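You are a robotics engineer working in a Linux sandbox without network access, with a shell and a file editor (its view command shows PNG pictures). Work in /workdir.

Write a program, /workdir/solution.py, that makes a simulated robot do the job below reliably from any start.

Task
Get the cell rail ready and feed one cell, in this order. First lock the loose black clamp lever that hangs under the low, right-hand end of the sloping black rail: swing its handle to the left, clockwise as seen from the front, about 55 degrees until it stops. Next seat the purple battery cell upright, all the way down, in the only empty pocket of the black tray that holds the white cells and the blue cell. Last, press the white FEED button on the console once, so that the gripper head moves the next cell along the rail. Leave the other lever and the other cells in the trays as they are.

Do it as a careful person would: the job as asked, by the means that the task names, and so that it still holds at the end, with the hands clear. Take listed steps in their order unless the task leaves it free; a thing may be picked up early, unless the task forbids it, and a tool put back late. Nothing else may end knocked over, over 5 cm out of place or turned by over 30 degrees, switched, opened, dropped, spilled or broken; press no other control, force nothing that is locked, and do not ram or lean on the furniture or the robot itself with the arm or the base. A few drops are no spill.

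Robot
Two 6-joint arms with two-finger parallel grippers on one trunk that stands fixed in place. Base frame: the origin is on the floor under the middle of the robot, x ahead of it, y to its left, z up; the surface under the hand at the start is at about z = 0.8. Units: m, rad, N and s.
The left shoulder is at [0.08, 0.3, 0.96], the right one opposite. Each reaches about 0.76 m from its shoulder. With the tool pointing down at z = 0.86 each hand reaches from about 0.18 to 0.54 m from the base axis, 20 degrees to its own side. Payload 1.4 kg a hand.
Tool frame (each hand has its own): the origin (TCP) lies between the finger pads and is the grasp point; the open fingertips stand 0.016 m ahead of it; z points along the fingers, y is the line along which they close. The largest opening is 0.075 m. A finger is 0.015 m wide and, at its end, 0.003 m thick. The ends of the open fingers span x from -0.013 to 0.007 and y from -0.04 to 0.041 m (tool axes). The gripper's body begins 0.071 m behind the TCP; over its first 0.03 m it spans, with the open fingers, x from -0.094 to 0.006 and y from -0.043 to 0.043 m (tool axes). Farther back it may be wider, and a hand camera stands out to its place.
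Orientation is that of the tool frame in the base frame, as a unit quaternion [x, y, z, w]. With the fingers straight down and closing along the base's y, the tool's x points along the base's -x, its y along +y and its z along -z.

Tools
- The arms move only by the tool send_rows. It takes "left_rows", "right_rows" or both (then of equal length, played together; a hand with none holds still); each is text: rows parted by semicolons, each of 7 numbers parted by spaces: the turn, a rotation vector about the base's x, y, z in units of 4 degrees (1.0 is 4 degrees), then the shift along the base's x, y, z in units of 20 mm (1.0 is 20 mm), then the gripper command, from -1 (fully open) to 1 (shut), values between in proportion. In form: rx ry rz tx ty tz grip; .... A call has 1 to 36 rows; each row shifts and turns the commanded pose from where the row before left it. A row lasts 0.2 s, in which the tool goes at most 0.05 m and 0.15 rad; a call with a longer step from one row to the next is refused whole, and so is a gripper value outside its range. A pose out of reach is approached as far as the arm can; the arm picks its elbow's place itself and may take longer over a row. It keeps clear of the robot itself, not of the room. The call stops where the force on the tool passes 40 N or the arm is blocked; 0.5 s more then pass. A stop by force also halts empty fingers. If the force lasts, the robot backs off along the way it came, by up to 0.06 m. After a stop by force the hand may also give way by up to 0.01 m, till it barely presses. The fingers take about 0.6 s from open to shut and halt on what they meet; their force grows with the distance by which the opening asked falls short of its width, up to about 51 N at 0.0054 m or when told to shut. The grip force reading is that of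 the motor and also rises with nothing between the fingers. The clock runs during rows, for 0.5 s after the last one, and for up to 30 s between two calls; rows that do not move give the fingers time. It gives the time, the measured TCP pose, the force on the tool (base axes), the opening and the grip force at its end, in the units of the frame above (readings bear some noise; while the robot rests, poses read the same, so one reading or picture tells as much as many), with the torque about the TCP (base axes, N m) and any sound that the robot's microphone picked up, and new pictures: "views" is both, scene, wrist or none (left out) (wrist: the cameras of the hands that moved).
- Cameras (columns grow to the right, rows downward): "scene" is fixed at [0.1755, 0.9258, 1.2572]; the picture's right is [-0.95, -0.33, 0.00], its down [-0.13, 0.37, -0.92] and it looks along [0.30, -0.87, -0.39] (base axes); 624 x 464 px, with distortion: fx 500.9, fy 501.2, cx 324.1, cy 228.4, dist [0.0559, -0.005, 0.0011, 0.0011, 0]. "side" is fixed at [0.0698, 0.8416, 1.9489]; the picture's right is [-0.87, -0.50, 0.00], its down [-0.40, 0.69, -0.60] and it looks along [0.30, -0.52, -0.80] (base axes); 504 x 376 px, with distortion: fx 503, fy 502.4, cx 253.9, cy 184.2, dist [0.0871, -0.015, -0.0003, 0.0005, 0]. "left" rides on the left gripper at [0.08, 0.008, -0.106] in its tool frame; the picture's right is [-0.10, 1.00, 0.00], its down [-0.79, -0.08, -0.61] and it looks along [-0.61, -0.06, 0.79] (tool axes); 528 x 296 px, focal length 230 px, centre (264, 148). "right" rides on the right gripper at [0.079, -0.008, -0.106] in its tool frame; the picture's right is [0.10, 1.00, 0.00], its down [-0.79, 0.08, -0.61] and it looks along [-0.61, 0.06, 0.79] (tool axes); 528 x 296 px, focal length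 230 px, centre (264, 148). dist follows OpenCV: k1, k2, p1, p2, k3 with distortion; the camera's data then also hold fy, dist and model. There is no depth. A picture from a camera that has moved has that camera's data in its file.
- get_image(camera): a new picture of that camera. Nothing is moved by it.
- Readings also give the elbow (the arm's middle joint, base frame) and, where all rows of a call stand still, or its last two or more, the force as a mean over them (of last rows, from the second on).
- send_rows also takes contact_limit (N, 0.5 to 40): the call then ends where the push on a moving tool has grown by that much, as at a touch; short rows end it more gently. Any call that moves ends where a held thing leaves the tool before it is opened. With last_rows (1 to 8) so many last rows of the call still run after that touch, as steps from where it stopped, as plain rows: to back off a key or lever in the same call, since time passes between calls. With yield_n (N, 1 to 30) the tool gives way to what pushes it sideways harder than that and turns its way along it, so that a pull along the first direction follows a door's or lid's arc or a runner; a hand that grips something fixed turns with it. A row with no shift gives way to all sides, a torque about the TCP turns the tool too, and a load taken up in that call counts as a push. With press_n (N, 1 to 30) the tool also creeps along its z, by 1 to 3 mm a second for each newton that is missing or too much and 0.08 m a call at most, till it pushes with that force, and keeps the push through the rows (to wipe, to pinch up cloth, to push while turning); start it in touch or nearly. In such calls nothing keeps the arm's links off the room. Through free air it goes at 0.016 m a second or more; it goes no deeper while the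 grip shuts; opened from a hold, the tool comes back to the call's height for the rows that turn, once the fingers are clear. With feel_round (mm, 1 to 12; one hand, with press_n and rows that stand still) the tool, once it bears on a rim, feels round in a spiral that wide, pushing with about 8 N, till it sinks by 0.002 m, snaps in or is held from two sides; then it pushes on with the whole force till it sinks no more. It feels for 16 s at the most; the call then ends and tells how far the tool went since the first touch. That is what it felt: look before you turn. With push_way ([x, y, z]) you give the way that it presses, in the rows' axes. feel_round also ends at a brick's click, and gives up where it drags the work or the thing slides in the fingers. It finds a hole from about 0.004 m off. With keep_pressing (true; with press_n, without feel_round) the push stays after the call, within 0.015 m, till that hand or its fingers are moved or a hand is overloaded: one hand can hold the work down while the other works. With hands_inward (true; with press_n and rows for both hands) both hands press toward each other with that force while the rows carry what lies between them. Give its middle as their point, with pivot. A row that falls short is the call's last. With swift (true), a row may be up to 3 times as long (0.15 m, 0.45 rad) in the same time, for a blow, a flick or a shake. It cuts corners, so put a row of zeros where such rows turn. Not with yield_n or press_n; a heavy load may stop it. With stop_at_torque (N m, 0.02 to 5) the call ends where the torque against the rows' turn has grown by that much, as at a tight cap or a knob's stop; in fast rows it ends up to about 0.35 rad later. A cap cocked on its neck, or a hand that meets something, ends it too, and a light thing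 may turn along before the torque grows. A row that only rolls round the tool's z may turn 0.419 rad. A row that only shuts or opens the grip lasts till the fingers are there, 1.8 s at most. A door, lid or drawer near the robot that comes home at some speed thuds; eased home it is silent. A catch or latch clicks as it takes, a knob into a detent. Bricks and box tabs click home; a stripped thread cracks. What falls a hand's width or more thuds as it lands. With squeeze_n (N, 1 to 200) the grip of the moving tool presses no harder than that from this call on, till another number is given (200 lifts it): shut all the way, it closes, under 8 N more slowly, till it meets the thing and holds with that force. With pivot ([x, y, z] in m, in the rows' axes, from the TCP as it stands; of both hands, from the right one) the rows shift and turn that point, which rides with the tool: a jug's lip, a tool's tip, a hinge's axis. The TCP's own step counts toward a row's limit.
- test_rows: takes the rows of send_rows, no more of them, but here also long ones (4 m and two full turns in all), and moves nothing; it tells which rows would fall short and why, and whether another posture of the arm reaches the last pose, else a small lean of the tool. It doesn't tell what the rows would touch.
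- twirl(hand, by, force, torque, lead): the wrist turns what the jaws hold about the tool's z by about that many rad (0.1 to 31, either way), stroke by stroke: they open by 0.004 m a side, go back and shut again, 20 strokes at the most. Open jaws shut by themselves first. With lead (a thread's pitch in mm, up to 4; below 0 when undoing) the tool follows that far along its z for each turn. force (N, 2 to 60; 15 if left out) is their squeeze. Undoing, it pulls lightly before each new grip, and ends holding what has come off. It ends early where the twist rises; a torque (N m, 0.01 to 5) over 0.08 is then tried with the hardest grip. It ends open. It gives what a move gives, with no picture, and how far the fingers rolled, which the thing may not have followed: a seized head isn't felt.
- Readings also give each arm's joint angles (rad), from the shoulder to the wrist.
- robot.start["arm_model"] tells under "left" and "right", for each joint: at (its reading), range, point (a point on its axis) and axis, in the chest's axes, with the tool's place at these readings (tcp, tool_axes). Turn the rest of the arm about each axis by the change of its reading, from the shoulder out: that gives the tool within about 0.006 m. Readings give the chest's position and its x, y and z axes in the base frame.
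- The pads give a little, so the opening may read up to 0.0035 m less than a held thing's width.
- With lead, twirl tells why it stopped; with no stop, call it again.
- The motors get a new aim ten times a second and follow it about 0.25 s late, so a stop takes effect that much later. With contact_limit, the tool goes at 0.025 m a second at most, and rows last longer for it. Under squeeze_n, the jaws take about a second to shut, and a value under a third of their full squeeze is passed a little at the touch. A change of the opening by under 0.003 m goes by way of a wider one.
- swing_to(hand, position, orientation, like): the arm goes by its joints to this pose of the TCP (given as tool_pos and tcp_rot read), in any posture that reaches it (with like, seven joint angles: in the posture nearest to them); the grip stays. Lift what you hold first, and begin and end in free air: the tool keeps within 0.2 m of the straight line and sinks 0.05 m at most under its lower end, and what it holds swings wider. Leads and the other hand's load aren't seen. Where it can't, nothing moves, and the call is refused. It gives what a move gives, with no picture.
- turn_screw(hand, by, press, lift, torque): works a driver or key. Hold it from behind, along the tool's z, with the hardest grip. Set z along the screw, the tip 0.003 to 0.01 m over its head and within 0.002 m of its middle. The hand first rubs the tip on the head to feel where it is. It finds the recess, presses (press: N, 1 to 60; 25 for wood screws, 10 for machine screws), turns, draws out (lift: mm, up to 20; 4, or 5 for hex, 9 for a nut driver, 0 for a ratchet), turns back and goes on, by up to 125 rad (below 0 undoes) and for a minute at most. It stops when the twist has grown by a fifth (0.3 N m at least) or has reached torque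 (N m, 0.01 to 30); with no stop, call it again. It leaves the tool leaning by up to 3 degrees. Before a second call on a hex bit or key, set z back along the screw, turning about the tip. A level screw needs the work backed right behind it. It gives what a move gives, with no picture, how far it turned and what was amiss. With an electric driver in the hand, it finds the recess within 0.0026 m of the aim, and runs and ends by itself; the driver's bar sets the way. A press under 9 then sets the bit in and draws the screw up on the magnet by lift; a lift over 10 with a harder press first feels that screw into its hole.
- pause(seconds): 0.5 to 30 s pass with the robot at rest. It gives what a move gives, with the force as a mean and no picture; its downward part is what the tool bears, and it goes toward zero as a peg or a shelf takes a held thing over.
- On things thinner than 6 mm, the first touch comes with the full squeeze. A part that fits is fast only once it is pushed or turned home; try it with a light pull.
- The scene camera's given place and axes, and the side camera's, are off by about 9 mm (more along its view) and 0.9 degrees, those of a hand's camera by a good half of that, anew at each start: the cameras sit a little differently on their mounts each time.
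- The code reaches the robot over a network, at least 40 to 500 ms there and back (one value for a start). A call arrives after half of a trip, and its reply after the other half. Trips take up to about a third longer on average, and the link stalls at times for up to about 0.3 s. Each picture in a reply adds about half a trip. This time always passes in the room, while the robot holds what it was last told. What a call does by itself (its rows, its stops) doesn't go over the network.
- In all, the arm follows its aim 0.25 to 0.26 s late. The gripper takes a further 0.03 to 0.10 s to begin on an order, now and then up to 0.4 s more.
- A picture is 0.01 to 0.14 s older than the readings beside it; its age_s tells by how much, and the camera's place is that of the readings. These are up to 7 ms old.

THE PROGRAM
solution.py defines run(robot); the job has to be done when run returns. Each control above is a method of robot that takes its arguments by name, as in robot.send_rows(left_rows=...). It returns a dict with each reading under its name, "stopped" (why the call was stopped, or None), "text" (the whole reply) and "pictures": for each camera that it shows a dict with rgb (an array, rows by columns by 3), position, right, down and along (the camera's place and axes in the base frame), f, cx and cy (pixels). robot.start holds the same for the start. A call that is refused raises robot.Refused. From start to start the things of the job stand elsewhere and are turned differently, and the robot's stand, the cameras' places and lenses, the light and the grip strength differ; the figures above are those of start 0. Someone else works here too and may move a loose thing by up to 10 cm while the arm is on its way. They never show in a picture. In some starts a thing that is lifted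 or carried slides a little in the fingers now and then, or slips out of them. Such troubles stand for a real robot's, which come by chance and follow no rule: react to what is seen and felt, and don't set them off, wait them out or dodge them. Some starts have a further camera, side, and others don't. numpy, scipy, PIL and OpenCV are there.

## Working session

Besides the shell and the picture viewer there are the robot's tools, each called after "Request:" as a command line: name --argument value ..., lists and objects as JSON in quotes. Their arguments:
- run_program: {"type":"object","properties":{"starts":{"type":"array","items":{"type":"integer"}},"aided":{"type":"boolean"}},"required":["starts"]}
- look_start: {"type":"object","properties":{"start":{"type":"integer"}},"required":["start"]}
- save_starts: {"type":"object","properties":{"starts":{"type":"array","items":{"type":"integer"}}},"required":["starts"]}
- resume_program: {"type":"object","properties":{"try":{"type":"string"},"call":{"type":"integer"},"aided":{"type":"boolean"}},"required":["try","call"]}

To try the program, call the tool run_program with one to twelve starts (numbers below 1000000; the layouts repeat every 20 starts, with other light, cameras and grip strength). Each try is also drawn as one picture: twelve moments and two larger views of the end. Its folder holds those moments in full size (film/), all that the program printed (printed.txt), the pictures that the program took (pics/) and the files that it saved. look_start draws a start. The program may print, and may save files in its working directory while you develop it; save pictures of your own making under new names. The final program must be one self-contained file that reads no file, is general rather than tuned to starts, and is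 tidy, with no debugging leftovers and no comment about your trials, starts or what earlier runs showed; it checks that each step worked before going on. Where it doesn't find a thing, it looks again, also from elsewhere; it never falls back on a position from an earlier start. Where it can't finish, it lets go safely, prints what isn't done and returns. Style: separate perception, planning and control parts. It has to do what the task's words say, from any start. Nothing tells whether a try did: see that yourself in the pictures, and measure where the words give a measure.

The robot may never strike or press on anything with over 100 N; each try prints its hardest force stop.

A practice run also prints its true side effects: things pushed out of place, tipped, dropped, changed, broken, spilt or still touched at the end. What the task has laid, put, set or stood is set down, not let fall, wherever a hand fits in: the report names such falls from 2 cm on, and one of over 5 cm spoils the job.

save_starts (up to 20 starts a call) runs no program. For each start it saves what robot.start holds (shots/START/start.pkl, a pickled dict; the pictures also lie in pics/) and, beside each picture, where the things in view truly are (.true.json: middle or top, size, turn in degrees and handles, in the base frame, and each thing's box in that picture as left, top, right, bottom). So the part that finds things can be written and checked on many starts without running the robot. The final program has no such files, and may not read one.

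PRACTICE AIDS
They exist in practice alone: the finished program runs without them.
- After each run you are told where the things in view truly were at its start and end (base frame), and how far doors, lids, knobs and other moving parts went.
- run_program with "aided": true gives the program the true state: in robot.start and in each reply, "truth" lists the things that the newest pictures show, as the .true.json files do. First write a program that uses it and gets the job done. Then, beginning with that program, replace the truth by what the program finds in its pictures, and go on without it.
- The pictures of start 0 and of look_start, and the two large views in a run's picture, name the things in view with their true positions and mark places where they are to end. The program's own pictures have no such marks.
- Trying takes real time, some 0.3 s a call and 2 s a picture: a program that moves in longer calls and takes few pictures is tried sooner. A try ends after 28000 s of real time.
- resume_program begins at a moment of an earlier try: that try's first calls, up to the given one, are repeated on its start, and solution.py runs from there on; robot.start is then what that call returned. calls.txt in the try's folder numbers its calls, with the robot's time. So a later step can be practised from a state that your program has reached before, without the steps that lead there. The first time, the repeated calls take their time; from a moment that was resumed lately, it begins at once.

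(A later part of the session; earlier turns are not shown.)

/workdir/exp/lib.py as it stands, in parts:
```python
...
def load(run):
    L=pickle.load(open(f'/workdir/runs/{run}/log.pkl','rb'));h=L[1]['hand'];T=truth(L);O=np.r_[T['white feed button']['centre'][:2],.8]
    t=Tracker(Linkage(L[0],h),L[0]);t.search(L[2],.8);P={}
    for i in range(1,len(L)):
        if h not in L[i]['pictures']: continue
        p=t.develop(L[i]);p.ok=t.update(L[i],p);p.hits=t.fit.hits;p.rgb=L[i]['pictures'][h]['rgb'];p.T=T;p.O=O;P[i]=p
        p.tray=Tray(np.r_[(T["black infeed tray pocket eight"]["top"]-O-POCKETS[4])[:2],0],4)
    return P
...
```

```bash
cd /workdir && cat src/c_photo.py src/d_things.py
```

```text
# ======================================================================================
# Perception
# ======================================================================================

def sample(image, pixels, how=cv2.INTER_LINEAR):
    pixels = np.clip(pixels, -99, 9999).astype(np.float32)
    grid = pixels.reshape(len(pixels), -1, 2)
    return cv2.remap(image, grid[..., 0], grid[..., 1], how,
                     borderMode=cv2.BORDER_REPLICATE).reshape(pixels.shape[:-1])


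class Photo:
    """A hand camera's picture, with its colour cast taken out. Points are in camera axes."""

    def __init__(self, picture):
        rgb = np.asarray(picture["rgb"], np.float32)
        grey = rgb.mean(2)
        low, high = np.percentile(grey, [65, 92])
        white = np.median(rgb[(grey >= low) & (grey <= high)], 0)
        rgb = rgb * (170 / np.maximum(white, 1)).astype(np.float32)
        self.focal, self.centre = picture["f"], np.array([picture["cx"], picture["cy"]]) - 0.5
        self.light = (rgb.max(2) + rgb.mean(2)) / 2
        self.purple = np.maximum((rgb[..., 0] + rgb[..., 2]) / 2 - rgb[..., 1], -4)
        self.red, self.green, self.blue = cv2.split(cv2.GaussianBlur(rgb, (0, 0), 1.0) + 6)
        self.covered = np.zeros(grey.shape, np.uint8)
        self.pose = np.eye(4)

    @property
    def eye(self):
        return self.pose[:3, 3]

    def project(self, points):
        return points[..., :2] / np.maximum(points[..., 2:], 1e-3) * self.focal + self.centre

    def spot(self, pixel, height):
        """The place at a given height that a pixel shows, in the frame of `pose`."""
        ray = self.pose[:3, :3] @ np.r_[(pixel - self.centre) / self.focal, 1]
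        return self.eye + ray * (height - self.eye[2]) / min(ray[2], -1e-3)

    def cover(self, points):
        """Leave out the part of the picture behind a convex body."""
        hull = cv2.convexHull(np.clip(self.project(points), -3000, 3000).round().astype(np.int32))
        cv2.fillConvexPoly(self.covered, hull, 1)
        cv2.polylines(self.covered, [hull], True, 1, 6)

    def shows(self, pixels, margin=3):
        rows, columns = self.covered.shape
        inside = ((pixels > margin) & (pixels < [columns - 1 - margin, rows - 1 - margin])).all(-1)
        return inside & (sample(self.covered, pixels, cv2.INTER_NEAREST) == 0)

    def trace(self, outline):
        """An outline's pixels and their normals toward the brighter side."""
        pixels = self.project(outline)
        along = unit(pixels[..., 1, :] - pixels[..., 0, :])
        return pixels[..., 0, :], along[..., ::-1] * [1, -1]

    def match(self, image, outlines):
        """How well each of several placings of an outline lies on edges of the image."""
        smooth = np.log(cv2.GaussianBlur(image, (0, 0), 1.5) + 20)
        across, down = cv2.Sobel(smooth, -1, 1, 0) / 8, cv2.Sobel(smooth, -1, 0, 1) / 8
        scale = np.hypot(across, down) + 0.04
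        pixels, normals = self.trace(outlines)
        rise = (sample(across / scale, pixels) * normals[..., 0]
                + sample(down / scale, pixels) * normals[..., 1])
        return (np.maximum(rise, 0) ** 2 * self.shows(pixels)).sum(-1)

    def blobs(self, mask, least):
        """The pixel lists of a mask's patches, largest first."""
        count, labels, stats, _ = cv2.connectedComponentsWithStats(
            (mask & (self.covered == 0)).astype(np.uint8))
        order = sorted(range(1, count), key=lambda i: -stats[i, cv2.CC_STAT_AREA])
        return [np.argwhere(labels == i)[:, ::-1] for i in order[:25]
                if stats[i, cv2.CC_STAT_AREA] >= least]


def snap(image, pixels, normals, reach):
    """The steepest rise near each pixel along its normal, and whether there is one."""
    steps = np.arange(-reach - 1, reach + 1.01, 0.5)
    rays = pixels[:, None] + steps[:, None] * normals[:, None]
    beside = (normals[:, ::-1] * [1, -1])[:, None]
    profile = sum(sample(image, rays + k * beside, cv2.INTER_CUBIC) for k in (-1, 0, 1)) / 3
    rise, steps = profile[:, 2:] - profile[:, :-2], steps[1:-1]
    best = np.argmax((rise * (1 - 0.3 * (steps / reach) ** 2))[:, 1:-1], 1) + 1
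    before, peak, after = (rise[np.arange(len(best)), best + k] for k in (-1, 0, 1))
    shift = np.clip(0.5 * (before - after) / np.minimum(before - 2 * peak + after, -1e-6), -1, 1)
    glare = 0.11        # bright areas bleed into dark ones by about this many pixels
    found = pixels + (steps[best] + 0.5 * shift + glare)[:, None] * normals
    return found, (peak > 4) & (peak >= before) & (peak >= after)


@dataclass
class Fit:
    values: np.ndarray
    covariance: np.ndarray
    shown: int
    hits: int

    @property
    def share(self):
        return self.hits / max(self.shown, 1)


def fit_outline(photo, image, outline_at, covariance, start=None, reaches=(4, 3, 2, 2), noise=0.5):
    """Fit parameters, expected at zero with a covariance, so that their outline lies on edges."""
    prior = information = inv(covariance)
    values = np.zeros(len(prior)) if start is None else np.array(start, float)
    for reach in reaches:
        pixels, normals = photo.trace(outline_at(values))
        found, good = snap(image, pixels, normals, reach)
        shown = photo.shows(pixels)
        good &= shown

        def misses(trial):
            return ((photo.project(outline_at(trial)[good, 0]) - found[good]) * normals[good]).sum(1)

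        for _ in range(3):
            miss, jacobian = slopes(misses, values)
            weighted = jacobian.T / (1 + (miss / (0.6 * noise * reach)) ** 2) ** 2 / noise ** 2
            information = weighted @ jacobian + prior
            values = values - solve(information, weighted @ miss + prior @ values)
    return Fit(values, inv(information), shown.sum(), (abs(misses(values)) < 1.4 * noise).sum())


def camera_pose(picture):
    axes = np.array([picture["right"], picture["down"], picture["along"]]).T
    return frame(picture["position"], rotation(turn_of(axes)))


def find_mount(picture, stated, opening):
    """The camera's true pose on the tool, from where the open fingers are in its picture."""
    photo, outline = Photo(picture), carry(inv(stated), finger_outline(opening))
    across, along = np.arange(-0.012, 0.0121, 0.0015), np.arange(-0.021, 0.0211, 0.003)
    shifts = np.array(list(product(across, across, along)))
    best = shifts[photo.match(photo.light, outline - shifts[:, None, None]).argmax()]
    fit = fit_outline(photo, photo.light, lambda step: carry(inv(motion(step)), outline),
                      np.diag([0.003, 0.003, 0.006, 0.006, 0.006, 0.006]) ** 2, np.r_[best, 0, 0, 0])
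    return stated @ motion(fit.values) if fit.share > 0.6 else None


def find_buttons(photo, table):
    """Rough poses of the bench frame, from rows of a blue, a yellow and a green button."""
    red, green, blue = photo.red, photo.green, photo.blue
    masks = ((blue > 1.35 * red) & (blue > 1.15 * green) & (blue > 80),
             (red > 1.4 * blue) & (green > 1.25 * blue) & (red > green) & (red > 100),
             (green > 1.25 * red) & (green > 1.15 * blue) & (green > 80))
    places = [[photo.spot(blob.mean(0), table + BUTTON_TOP) for blob in photo.blobs(mask, 12)]
              for mask in masks]
    rows = []
    for first, middle, last in product(*places):
        stretch = abs(np.log(norm(first - last) / (2 * BUTTON_PITCH) + 1e-9))
        bend = norm(first + last - 2 * middle) / BUTTON_PITCH
        if stretch < 0.3 and bend < 0.25:
            left = unit(first - last)
            origin = middle + 2 * BUTTON_PITCH * left - BUTTON_TOP * Z
            rows.append((stretch + bend, frame(origin, np.array([np.cross(left, Z), left, Z]).T)))
    return [pose for _, pose in sorted(rows, key=lambda row: row[0])[:3]]


class Tracker:
    """A Kalman filter that turns one arm's readings into true poses in the bench frame.

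    Its state holds corrections of the base's pose, of the joints' zeros and scales, and of the
    tool's pose on the wrist. Each picture of the machine improves them.
    """

    SPREAD = np.r_[0.04, 0.04, 0.02, 0.01, 0.01, 0.12, [0.01] * 3, [0.03] * 3, [0.004] * 6,
                   [0.001] * 3, [0.005] * 3]
    PLAY = 0.002        # rad of backlash in each joint

    def __init__(self, linkage, start):
        self.linkage, self.side = linkage, linkage.side
        self.stated_mount = inv(linkage.read(start)[0]) @ camera_pose(start["pictures"][self.side])
        self.mount = None
        self.base, self.found = np.eye(4), False
        self.state, self.covariance = np.zeros(24), np.diag(self.SPREAD ** 2)
        self.calibrate(start)

    def calibrate(self, reply):
        if self.mount is None:
            self.mount = find_mount(reply["pictures"][self.side], self.stated_mount,
                                    reply[self.side + "_width"])
        return self.mount is not None

    def true_pose(self, read, angles, state=None):
        state = self.state if state is None else state
        bent = angles + state[6:12] + state[12:18] * (angles - self.linkage.home)
        bend = self.linkage.forward(bent)[0] @ inv(self.linkage.forward(angles)[0])
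        return motion(state[:6]) @ self.base @ bend @ read @ motion(state[18:])

    def angles_for(self, pose, seed):
        """The joint readings at which the tool truly has a pose, and whether it gets there."""
        state, home = self.state, self.linkage.home
        aim = inv(motion(state[:6]) @ self.base) @ pose @ inv(motion(state[18:]))
        bent, reached = self.linkage.inverse(aim, seed)
        return home + (bent - home - state[6:12]) / (1 + state[12:18]), reached

    def to_bench(self, points):
        return carry(motion(self.state[:6]) @ self.base, points)

    def develop(self, reply):
        """A reply's photo at its expected pose, with the gripper left out."""
        photo = Photo(reply["pictures"][self.side])
        to_camera = inv(self.mount)
        for side in (-1, 1):
            corners = carry(to_camera, finger_corners(side, reply[self.side + "_width"]))
            photo.cover(corners[[0, 1, 2, 4, 5]])
            photo.cover(corners[[2, 3, 5, 6, 7, 8, 9]])
        body = np.array(list(product((-0.094, 0.006), (-0.045, 0.045), (-0.062, -0.09))))
        photo.cover(carry(to_camera, body))
        photo.pose = self._camera(reply, self.state)
        return photo

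    def _camera(self, reply, state):
        read = camera_pose(reply["pictures"][self.side]) @ inv(self.stated_mount)
        return self.true_pose(read, self.linkage.read(reply)[1], state) @ self.mount

    def search(self, reply, table):
        """Look for the console in a reply's picture; tells whether the bench frame is now known."""
        if self.calibrate(reply):
            for bench in find_buttons(self.develop(reply), table):
                self.base = inv(bench)
                if self.update(reply, self.develop(reply), least=70):
                    self.found = True
                    return True
                self.base = np.eye(4)
        return False

    def update(self, reply, photo, least=12):
        """Correct the photo's pose and the filter by the machine's edges, if enough are seen."""
        expected = photo.pose
        _, effect = slopes(lambda s: gap(np.eye(4), inv(expected) @ self._camera(reply, s)), self.state)
        play = self.PLAY * effect[:, 6:12]
        spread = (effect @ self.covariance @ effect.T + play @ play.T
                  + np.diag([3e-4] * 3 + [7e-4] * 3) ** 2)
        outline = carry(inv(expected), machine_outline(photo.eye))
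        start, reaches = np.zeros(6), (5, 3, 2, 2)
        if not self.found:
            reaches = (12, 9, 7, 5, 3, 2, 2)
        fit = fit_outline(photo, photo.light, lambda step: carry(inv(motion(step)), outline),
                          spread, start, reaches)
        self.fit=fit; self.spread=spread
        if fit.hits < least or fit.share < 0.45 or fit.values @ solve(spread, fit.values) > 50:
            return False
        gain = self.covariance @ effect.T @ inv(spread)
        self.state = self.state + gain @ fit.values
        self.covariance = self.covariance - gain @ (spread - fit.covariance) @ gain.T
        photo.pose = expected @ motion(fit.values)
        return True
def lever_angle(photo):
    """The handle's angle, or None if it does not stand out."""
    angles = np.arange(LEVER_LOOSE - 12, LEVER_LOCKED + 12, 0.5)
    outlines = carry(inv(photo.pose), np.array([lever_outline(angle) for angle in angles]))
    scores = np.sqrt(np.prod([photo.match(photo.light, side) for side in np.hsplit(outlines, 2)], 0))
    photo.dbg=(angles,scores)
    return angles[scores.argmax()] if scores.max() > 1.5 else None


def fit_tray(photo, tray, spread):
    """The tray near a guess, and the fit that found it."""
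    outline = tray.outline(photo.eye)
    outline = outline[in_sight(tray.solids() + CONSOLE, photo.eye, outline[:, 0])]
    outline, to_camera = carry(inv(flat(*tray.place)), outline), inv(photo.pose)
    fit = fit_outline(photo, photo.light,
                      lambda step: carry(to_camera @ flat(*(tray.place + step)), outline),
                      np.diag([spread, spread, 12 * spread]) ** 2, reaches=(5, 3, 2, 2))
    return replace(tray, place=tray.place + fit.values), fit


def cap_marks(photo, tops):
    """How clearly a dark ring inside a bright rim shows at each place; NaN where it is hidden."""
    def ring(radius):
        points = tops[:, None] + arc(np.zeros(3), radius, 0, 1.9 * np.pi, 20)[:, 0]
        return photo.project(carry(inv(photo.pose), points))

    rim, dark = ring(0.0093), ring(0.0062)
    bright = sample(photo.light, rim)
    marks = np.percentile((bright - sample(photo.light, dark)) / (bright + 40), 40, axis=1)
    return np.where(photo.shows(rim).mean(1) > 0.8, marks, np.nan)


def find_tray(photo):
    """The black tray around the blue cell, if it and its only empty pocket can be made out."""
    red, green, blue = photo.red, photo.green, photo.blue
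    top, guesses = TRAY_FLOOR + CELL_LENGTH, []
    for blob in photo.blobs((blue > 1.4 * red) & (green > 1.2 * red) & (blue > green), 15):
        spots = np.array([photo.spot(pixel, top) for pixel in cv2.convexHull(blob)[:, 0]])
        far = spots[norm(spots - photo.eye, axis=1).argmax()]
        cell = far - CELL_RADIUS * unit((far - photo.eye) * [1, 1, 0])
        if norm(cell) < 0.5 and cell[0] < 0.27 and distance_to(CONSOLE, cell - 0.04 * Z) > 0.005:
            guesses += [Tray(np.r_[(cell - rotation(Z * yaw) @ pocket)[:2], yaw])
                        for yaw in np.radians(np.arange(-90, 90, 5)) for pocket in POCKETS]
    if not guesses:
        return None
    outlines = np.array([tray.outline(photo.eye) for tray in guesses])
    shifts = np.array(list(product(*[np.arange(-0.016, 0.017, 0.004)] * 2, [0])))
    scores = np.array([photo.match(photo.light, carry(inv(photo.pose), outlines + shift))
                       for shift in shifts])
    best = [Tray(guesses[i].place + shifts[scores[:, i].argmax()])
            for i in np.argsort(-scores.max(0))[:6]]
    tray, fit = max((fit_tray(photo, tray, 0.008) for tray in best), key=lambda f: f[1].hits)
    marks = cap_marks(photo, tray.pockets + top * Z)
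    photo.dbg=(tray,fit,marks)
    if fit.hits < 45 or fit.share < 0.55:
        return None
    empty = np.flatnonzero(marks < 0.3 * np.nanmedian(marks))
    return fit_tray(photo, replace(tray, empty=empty[0]), 0.003)[0] if len(empty) == 1 else None


def fit_cell(photo, cell, freedom, solids, reaches=(6, 4, 3, 3)):
    """The purple cell near a guess; the rows of `freedom` are its likely shifts and turns."""
    keep = in_sight(solids, photo.eye, cell.outline(photo.eye)[:, 0])
    to_camera = inv(photo.pose)
    fit = fit_outline(photo, photo.purple,
                      lambda v: carry(to_camera, cell.varied(v @ freedom).outline(photo.eye)[keep]),
                      np.eye(len(freedom)), reaches=reaches, noise=0.7)
    return cell.varied(fit.values @ freedom), fit


def purple_blobs(photo):
    red, green, blue = photo.red, photo.green, photo.blue
    mask = (red > 1.13 * green) & (blue > 1.1 * green) & (red < 1.35 * blue) & (blue < 1.25 * red)
    return photo.blobs(mask & (red > 50), 50)


def find_cell(photo, solids):
    """The loose purple cell. If it lies, it is still open which end is its cap."""
    on_table = np.diag([0.02, 0.02, 0, 0, 0, 0.3])[[0, 1, 5]]
    for blob in purple_blobs(photo)[:2]:
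        spots = np.array([photo.spot(pixel, CELL_RADIUS) for pixel in blob[::1 + len(blob) // 200]])
        way = np.linalg.svd(spots - spots.mean(0), full_matrices=False)[2][0]
        guesses = [Cell(photo.spot(blob.mean(0), CELL_LENGTH / 2) * [1, 1, 0], Z),
                   Cell(spots.mean(0) - way * CELL_LENGTH / 2, way)]
        fits = [fit_cell(photo, guess, on_table, solids, (10, 7, 5, 3, 3)) for guess in guesses]
        photo.dbg=fits
        cell, fit = max(fits, key=lambda f: f[1].hits)
        if fit.hits >= 22 and fit.share > 0.7:
            return cell
    return None
```

```bash
cd /workdir && cat exp/e3.py exp/lib.py exp/t3.py exp/show.py exp/z.py
```

```text
import pickle
np.set_printoptions(precision=4,suppress=True,linewidth=200)
class A:
    def __init__(s,robot,h,log):
        s.robot=robot;s.h=h;s.k=Linkage(robot.start,h);s.t=Tracker(s.k,robot.start);s.aim,s.q=s.k.read(robot.start);s.g=-1;s.log=log;s.out=open('out.txt','w')
    def go(s,P,views='none',step=.025,turn=.1,hold=1,tag='',**kw):
        d=gap(s.aim,P);n=max(1,int(np.ceil(max(norm(d[:3])/step,norm(d[3:])/turn))))
        row=' '.join('%.5f'%x for x in np.r_[np.degrees(d[3:])/4/n,d[:3]/.02/n,s.g])
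        r=s.robot.send_rows(**{s.h+'_rows':';'.join([row]*n+['0 0 0 0 0 0 %.4f'%s.g]*hold)},views=views,**kw)
        s.aim=P;s.read,s.q=s.k.read(r);e=gap(P,s.read);ph=None
        if views!='none' and s.t.found: ph=s.t.develop(r);s.t.update(r,ph)
        print(len(s.log),tag,r['time_s'],'cmd',P[:3,3],'err',(e[:3]*1e3).round(1),np.degrees(e[3:]).round(1),'F',r[s.h+'_contact_force'],r[s.h+'_width'],r['stopped'],file=s.out)
        s.log.append(dict(r,cmd=P,tag=tag,hand=s.h,cam=None if ph is None else ph.pose,mount=s.t.mount));return r
    def b(s,P,**kw):
        q,ok=s.t.angles_for(P,s.q)
        if not ok: print('unreach',P[:3,3])
        return s.go(s.k.forward(q)[0],**kw)
def run(robot):
    log=[dict(robot.start)];a=A(robot,'right',log)
    try:
        a.go(shifted(a.aim,[0,0,.04]));r=a.go(tool_pose([.33,-.3,1.02],0,15),views='wrist');assert a.t.search(r,.8)
        a.g=1
        a.b(tool_pose([-.08,-.15,.23],0,30),views='wrist')
        a.b(tool_pose([.08,-.17,.21],-8,50,-10),views='wrist')
        L=lambda ang,r,x,off=0:tool_pose(np.r_[x,LEVER_PIVOT[1:]]+rotation(X*np.radians(ang))@[0,-off,-r],-15,76,-30)
        a.b(L(-39,.05,.22,.02),views='wrist')
        a.b(L(-39,.05,.279,.02),views='wrist',step=.01)
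        for ang in(-30,-15,0,16,24,32):
            r=a.b(L(min(ang,16),.05,.279,.01-.05*np.radians(max(0,ang-16))),step=.004,tag='lever',views='wrist');print(ang,[x['now'] for x in r['truth'] if 'right black' in x['name']],r.get('sound'))
        print(r['text'],list(r))
        a.b(L(0,.05,.279,.02));a.b(L(0,.05,.22,.02),views='wrist');a.g=-1
        a.b(tool_pose([.16,-.17,.2],-8,60,0),views='wrist')
        a.b(tool_pose([-.08,-.15,.23],0,30),views='wrist')
        a.go(tool_pose([.27,-.3,.99],0,0),views='wrist')
        for yaw,p in((0,[.27,-.277,.9]),(40,[.27,-.277,.9]),(80,[.27,-.277,.88]),(0,[.27,-.277,.9]),(-65,[.27,-.277,.88]),(-100,[.27,-.277,.88])): a.go(tool_pose(p,yaw,0),views='wrist')
        a.go(tool_pose([.35,-.2,.95],20,20));a.g=1
        P=tool_pose([.40,-.2,.89],20,20);a.go(P)
        for ax in(Z,X,Y):
            for d in(-2,-2,-2,-2,2,2,2,2,2,2,2,2,-4,-4):
                P=shifted(P,ax*d/1e3);a.go(P,hold=0,tag='step')
        for lim in(4,8):
            a.go(shifted(P,[0,0,-.04]),tag='pre')
            r=a.go(shifted(P,[0,0,-.11]),step=.004,contact_limit=lim,tag='touch');print(r['text'][:300])
            a.aim=a.read;a.go(a.aim,tag='zero');a.go(shifted(a.aim,[0,0,.03]),tag='up');a.go(P)
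    finally:
        a.out.close();pickle.dump(log,open('log.pkl','wb'))
from sol import *
import pickle,time,sys
sys.path.insert(0,'/workdir')
from mont import montage
np.set_printoptions(precision=2,suppress=True,linewidth=200)
def truth(L):
    T={}
    for r in L[::-1]:
        t=r.get('truth',[]);T.update({x['name']:x for x in (t if isinstance(t,list) else t['things'])})
    return T
def load(run):
    L=pickle.load(open(f'/workdir/runs/{run}/log.pkl','rb'));h=L[1]['hand'];T=truth(L);O=np.r_[T['white feed button']['centre'][:2],.8]
    t=Tracker(Linkage(L[0],h),L[0]);t.search(L[2],.8);P={}
    for i in range(1,len(L)):
        if h not in L[i]['pictures']: continue
        p=t.develop(L[i]);p.ok=t.update(L[i],p);p.hits=t.fit.hits;p.rgb=L[i]['pictures'][h]['rgb'];p.T=T;p.O=O;P[i]=p
        p.tray=Tray(np.r_[(T["black infeed tray pocket eight"]["top"]-O-POCKETS[4])[:2],0],4)
    return P
def draw(p,outs,s=4,box=None,img=None,pad=15):
    rgb=p.rgb if img is None else np.repeat(np.clip(img,0,255)[...,None],3,2)
    im=cv2.resize((255*(rgb[...,::-1]/255.)**.7).astype(np.uint8),None,fx=s,fy=s,interpolation=cv2.INTER_CUBIC);A=[]
    for o,col in zip(outs,((0,0,255),(0,255,0),(255,255,0))):
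        px,n=p.trace(carry(inv(p.pose),o));A.append(px)
        for a,b in zip(px,n):
            f=lambda q:tuple(int(round(16*((v+.5)*s-.5))) for v in np.clip(q,-999,999))
            cv2.circle(im,f(a),18,col,-1,cv2.LINE_AA,4);cv2.line(im,f(a),f(a+1.2*b),col,1,cv2.LINE_AA,4)
    if box is None: A=np.vstack(A);box=np.r_[A.min(0)-pad,A.max(0)+pad].clip(0,[527,295,528,296]).astype(int)
    return im[box[1]*s:box[3]*s,box[0]*s:box[2]*s]
from sol import *
import pickle,time
np.set_printoptions(precision=2,suppress=True,linewidth=200)
def truth(L):
    T={}
    for r in L[::-1]:
        t=r.get('truth',[]);T.update({x['name']:x for x in (t if isinstance(t,list) else t['things'])})
    return T
for run in('005_start9','005_start13','005_start18','005_start3','006_start32'):
    L=pickle.load(open(f'/workdir/runs/{run}/log.pkl','rb'));h=L[1]['hand'];T=truth(L);O=np.r_[T['white feed button']['centre'][:2],.8]
    t=Tracker(Linkage(L[0],h),L[0]);t.search(L[2],.8);print(run)
    for i in range(1,len(L)):
        if h not in L[i]['pictures'] or i in(4,6,7,8,10,19): continue
        p=t.develop(L[i]);t.update(L[i],p);s=''
        p.dbg=None;t0=time.time();tr=find_tray(p)
        if p.dbg and p.dbg[1].hits>30:s+=f' tray {p.dbg[1].hits}/{p.dbg[1].shown} '+' '.join('%.0f'%(100*m) for m in p.dbg[2])+(f' {((tr.seat+O-T["black infeed tray pocket eight"]["top"])*1e3)[:2].round(1)} {np.degrees(tr.place[2]):.1f}' if tr else ' none')
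        p.dbg=None;c=find_cell(p,CONSOLE)
        if p.dbg:s+=' cell '+' '.join(f'{f.hits}/{f.shown}' for _,f in p.dbg)+(f' {((c.middle+O-T["purple returned cell"]["centre"])*1e3)[:2].round(1)}' if c else ' none')
        a=lever_angle(p)
        if p.dbg[1].max()>1:s+=' lever %s %.1f %.1f'%(a,p.dbg[1].max(),p.dbg[1][abs(p.dbg[0]-p.dbg[0][p.dbg[1].argmax()])>8].max())
        if s:print(i,s)
import sys,pickle,cv2,numpy as np
sys.path.insert(0,'/workdir')
from mont import montage
run=sys.argv[1]; cols=int(sys.argv[2]); sc=float(sys.argv[3]); idx=[int(a) for a in sys.argv[4:]]
L=pickle.load(open(f'/workdir/runs/{run}/log.pkl','rb'))
ims=[];lab=[]
for i in (idx or range(len(L))):
    for k,p in L[i].get('pictures',{}).items():
        if k in('left','right'):
            ims.append((255*(p['rgb'][...,::-1]/255.)**.75).astype(np.uint8));lab.append(f'{i} {k}')
cv2.imwrite('/workdir/v/a.png',montage(ims,cols,lab,sc))
import sys,pickle,cv2,numpy as np
sys.path.insert(0,'/workdir')
from mont import montage
from zoom import zoom
# run:idx:x0,y0,x1,y1:scale ...
ims=[]
for a in sys.argv[2:]:
    run,i,box,sc=a.split(':')
    L=pickle.load(open(f'/workdir/runs/{run}/log.pkl','rb'))
    p=[p for k,p in L[int(i)]['pictures'].items() if k in('left','right')][0]
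    ims.append(zoom(p['rgb'][...,::-1],*map(int,box.split(',')),float(sc),.7,20 if float(sc)<5 else 10))
cv2.imwrite('/workdir/v/a.png',montage(ims,int(sys.argv[1])))
```

View /workdir/start0/pics/000_scene.png

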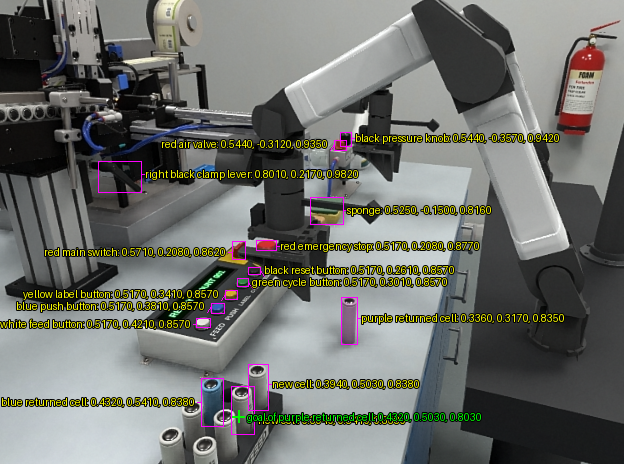

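```bash
cd /workdir && python3 exp/show.py 006_start32 3 1 2 3 4 5 6 12 15 16 17 18 20 23 && cat mont.py zoom.py && ls runs/006_start32 && python3 -c "
import json
d=json.load(open('shots/12/pics/000_scene.true.json')) if True else None
t=d if isinstance(d,list) else d['things']
for x in t: print(str(x)[:260])
" | head -60
```

```text
import sys,cv2,numpy as np
def montage(ims,cols,labels=None,scale=1.0):
    h=max(i.shape[0] for i in ims); w=max(i.shape[1] for i in ims)
    h=int(h*scale);w=int(w*scale)
    rows=(len(ims)+cols-1)//cols
    M=np.zeros((rows*h,cols*w,3),np.uint8)
    for k,i in enumerate(ims):
        if i.ndim==2: i=cv2.cvtColor(i,cv2.COLOR_GRAY2BGR)
        if scale!=1: i=cv2.resize(i,(int(i.shape[1]*scale),int(i.shape[0]*scale)),interpolation=cv2.INTER_AREA if scale<1 else cv2.INTER_CUBIC)
        i=i.copy()
        if labels: cv2.putText(i,str(labels[k]),(4,16),0,0.5,(0,255,255),1,cv2.LINE_AA)
        r,c=divmod(k,cols); M[r*h:r*h+i.shape[0],c*w:c*w+i.shape[1]]=i
    return M
if __name__=='__main__':
    out,cols,scale=sys.argv[1],int(sys.argv[2]),float(sys.argv[3])
    fs=sys.argv[4:]
    cv2.imwrite(out,montage([cv2.imread(f) for f in fs],cols,[f.replace('/pics','').replace('.png','')[-28:] for f in fs],scale))
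import sys,cv2,numpy as np
def zoom(im,x0,y0,x1,y1,s,gamma=1.0,grid=10):
    c=im[y0:y1,x0:x1]
    c=(255*(c/255.)**gamma).astype(np.uint8)
    c=cv2.resize(c,None,fx=s,fy=s,interpolation=cv2.INTER_CUBIC)
    if grid:
      for x in range((x0+grid-1)//grid*grid,x1,grid):
        X=int((x-x0+.5)*s); cv2.putText(c,str(x),(X-10,10),0,.35,(0,255,255),1)
        for y in range((y0+grid-1)//grid*grid,y1,grid):
            Y=int((y-y0+.5)*s); cv2.circle(c,(X,Y),1,(0,255,255),-1)
      for y in range((y0+grid-1)//grid*grid,y1,grid):
        cv2.putText(c,str(y),(0,int((y-y0+.5)*s)+4),0,.35,(0,255,255),1)
    return c
if __name__=='__main__':
    a=sys.argv; cv2.imwrite(a[1],zoom(cv2.imread(a[2]),*map(int,a[3:7]),float(a[7]),float(a[8]) if len(a)>8 else 1))
calls.txt
film
film.png
log.pkl
out.txt
pics
printed.txt
solution.py
{'name': 'right black clamp lever', 'centre': [0.801, -0.383, 0.982], 'handles': [[0.79, -0.4, 0.961]], 'moves': 'turns', 'axis': [-1.0, 0.0, 0.0], 'pivot': [0.796, -0.371, 0.997], 'now': 55.0, 'shut_open': [0.0, 55.0], 'box': [420, 223, 429, 240]}
{'name': 'purple returned cell', 'centre': [0.275, -0.277, 0.811], 'size': [0.021, 0.021, 0.07], 'yaw': -65.0, 'tilt': 90, 'foot_top_z': [0.796, 0.825], 'box': [297, 288, 307, 293]}
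{'name': 'black infeed tray pocket eight', 'top': [0.411, -0.097, 0.803], 'size': [0.024, 0.024], 'yaw': -90.0}
{'name': 'white feed button', 'centre': [0.517, -0.179, 0.857], 'handles': [[0.517, -0.179, 0.861]], 'moves': 'slides', 'axis': [0.0, 0.0, -1.0], 'now': -0.0, 'shut_open': [0.0, 0.003]}
{'name': 'green cycle button', 'centre': [0.517, -0.299, 0.857], 'handles': [[0.517, -0.299, 0.861]], 'moves': 'slides', 'axis': [0.0, 0.0, -1.0], 'now': -0.0, 'shut_open': [0.0, 0.003]}
{'name': 'yellow label button', 'centre': [0.517, -0.259, 0.857], 'handles': [[0.517, -0.259, 0.861]], 'moves': 'slides', 'axis': [0.0, 0.0, -1.0], 'now': -0.0, 'shut_open': [0.0, 0.003]}
{'name': 'black reset button', 'centre': [0.517, -0.339, 0.857], 'handles': [[0.517, -0.339, 0.861]], 'moves': 'slides', 'axis': [0.0, 0.0, -1.0], 'now': -0.0, 'shut_open': [0.0, 0.003]}
{'name': 'tester contact pin', 'centre': [0.522, 0.338, 0.854], 'moves': 'slides', 'axis': [0.0, 1.0, 0.0], 'now': -0.0, 'shut_open': [0.0, 0.004]}
{'name': 'blue push button', 'centre': [0.517, -0.219, 0.857], 'handles': [[0.517, -0.219, 0.861]], 'moves': 'slides', 'axis': [0.0, 0.0, -1.0], 'now': -0.0, 'shut_open': [0.0, 0.003]}
{'name': 'red tester probe', 'centre': [0.522, 0.23, 0.856], 'handles': [[0.522, 0.229, 0.873]], 'moves': 'slides', 'axis': [0.0, 1.0, 0.0], 'now': 0.0, 'shut_open': [0.0, 0.013]}
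{'name': 'red emergency stop', 'centre': [0.517, -0.392, 0.877], 'handles': [[0.517, -0.392, 0.879]], 'moves': 'slides', 'axis': [0.0, 0.0, -1.0], 'now': 0.0, 'shut_open': [0.0, 0.006], 'box': [370, 264, 381, 273]}
{'name': 'labelled cell', 'centre': [0.466, 0.129, 0.838], 'size': [0.021, 0.021, 0.07], 'yaw': -27.0, 'tilt': 0, 'foot_top_z': [0.803, 0.873]}
{'name': 'red main switch', 'centre': [0.571, -0.392, 0.862], 'handles': [[0.571, -0.392, 0.868]], 'moves': 'turns', 'axis': [0.0, 0.0, -1.0], 'pivot': [0.571, -0.392, 0.853], 'now': 90.0, 'shut_open': [0.0, 90.0], 'box': [382, 265, 388, 273]}
{'name': 'orange charge button', 'centre': [0.52, 0.452, 0.845], 'handles': [[0.52, 0.452, 0.849]], 'moves': 'slides', 'axis': [0.0, 0.0, -1.0], 'now': -0.0, 'shut_open': [0.0, 0.003]}
{'name': 'green finished tray', 'centre': [0.409, 0.11, 0.813], 'size': [0.082, 0.158, 0.026], 'yaw': -90.0, 'tilt': 0, 'foot_top_z': [0.8, 0.826], 'box': [233, 265, 256, 275]}
{'name': 'new cell', 'centre': [0.373, -0.097, 0.838], 'size': [0.021, 0.021, 0.07], 'yaw': -61.0, 'tilt': 0, 'foot_top_z': [0.803, 0.873], 'box': [282, 261, 288, 276]}
```

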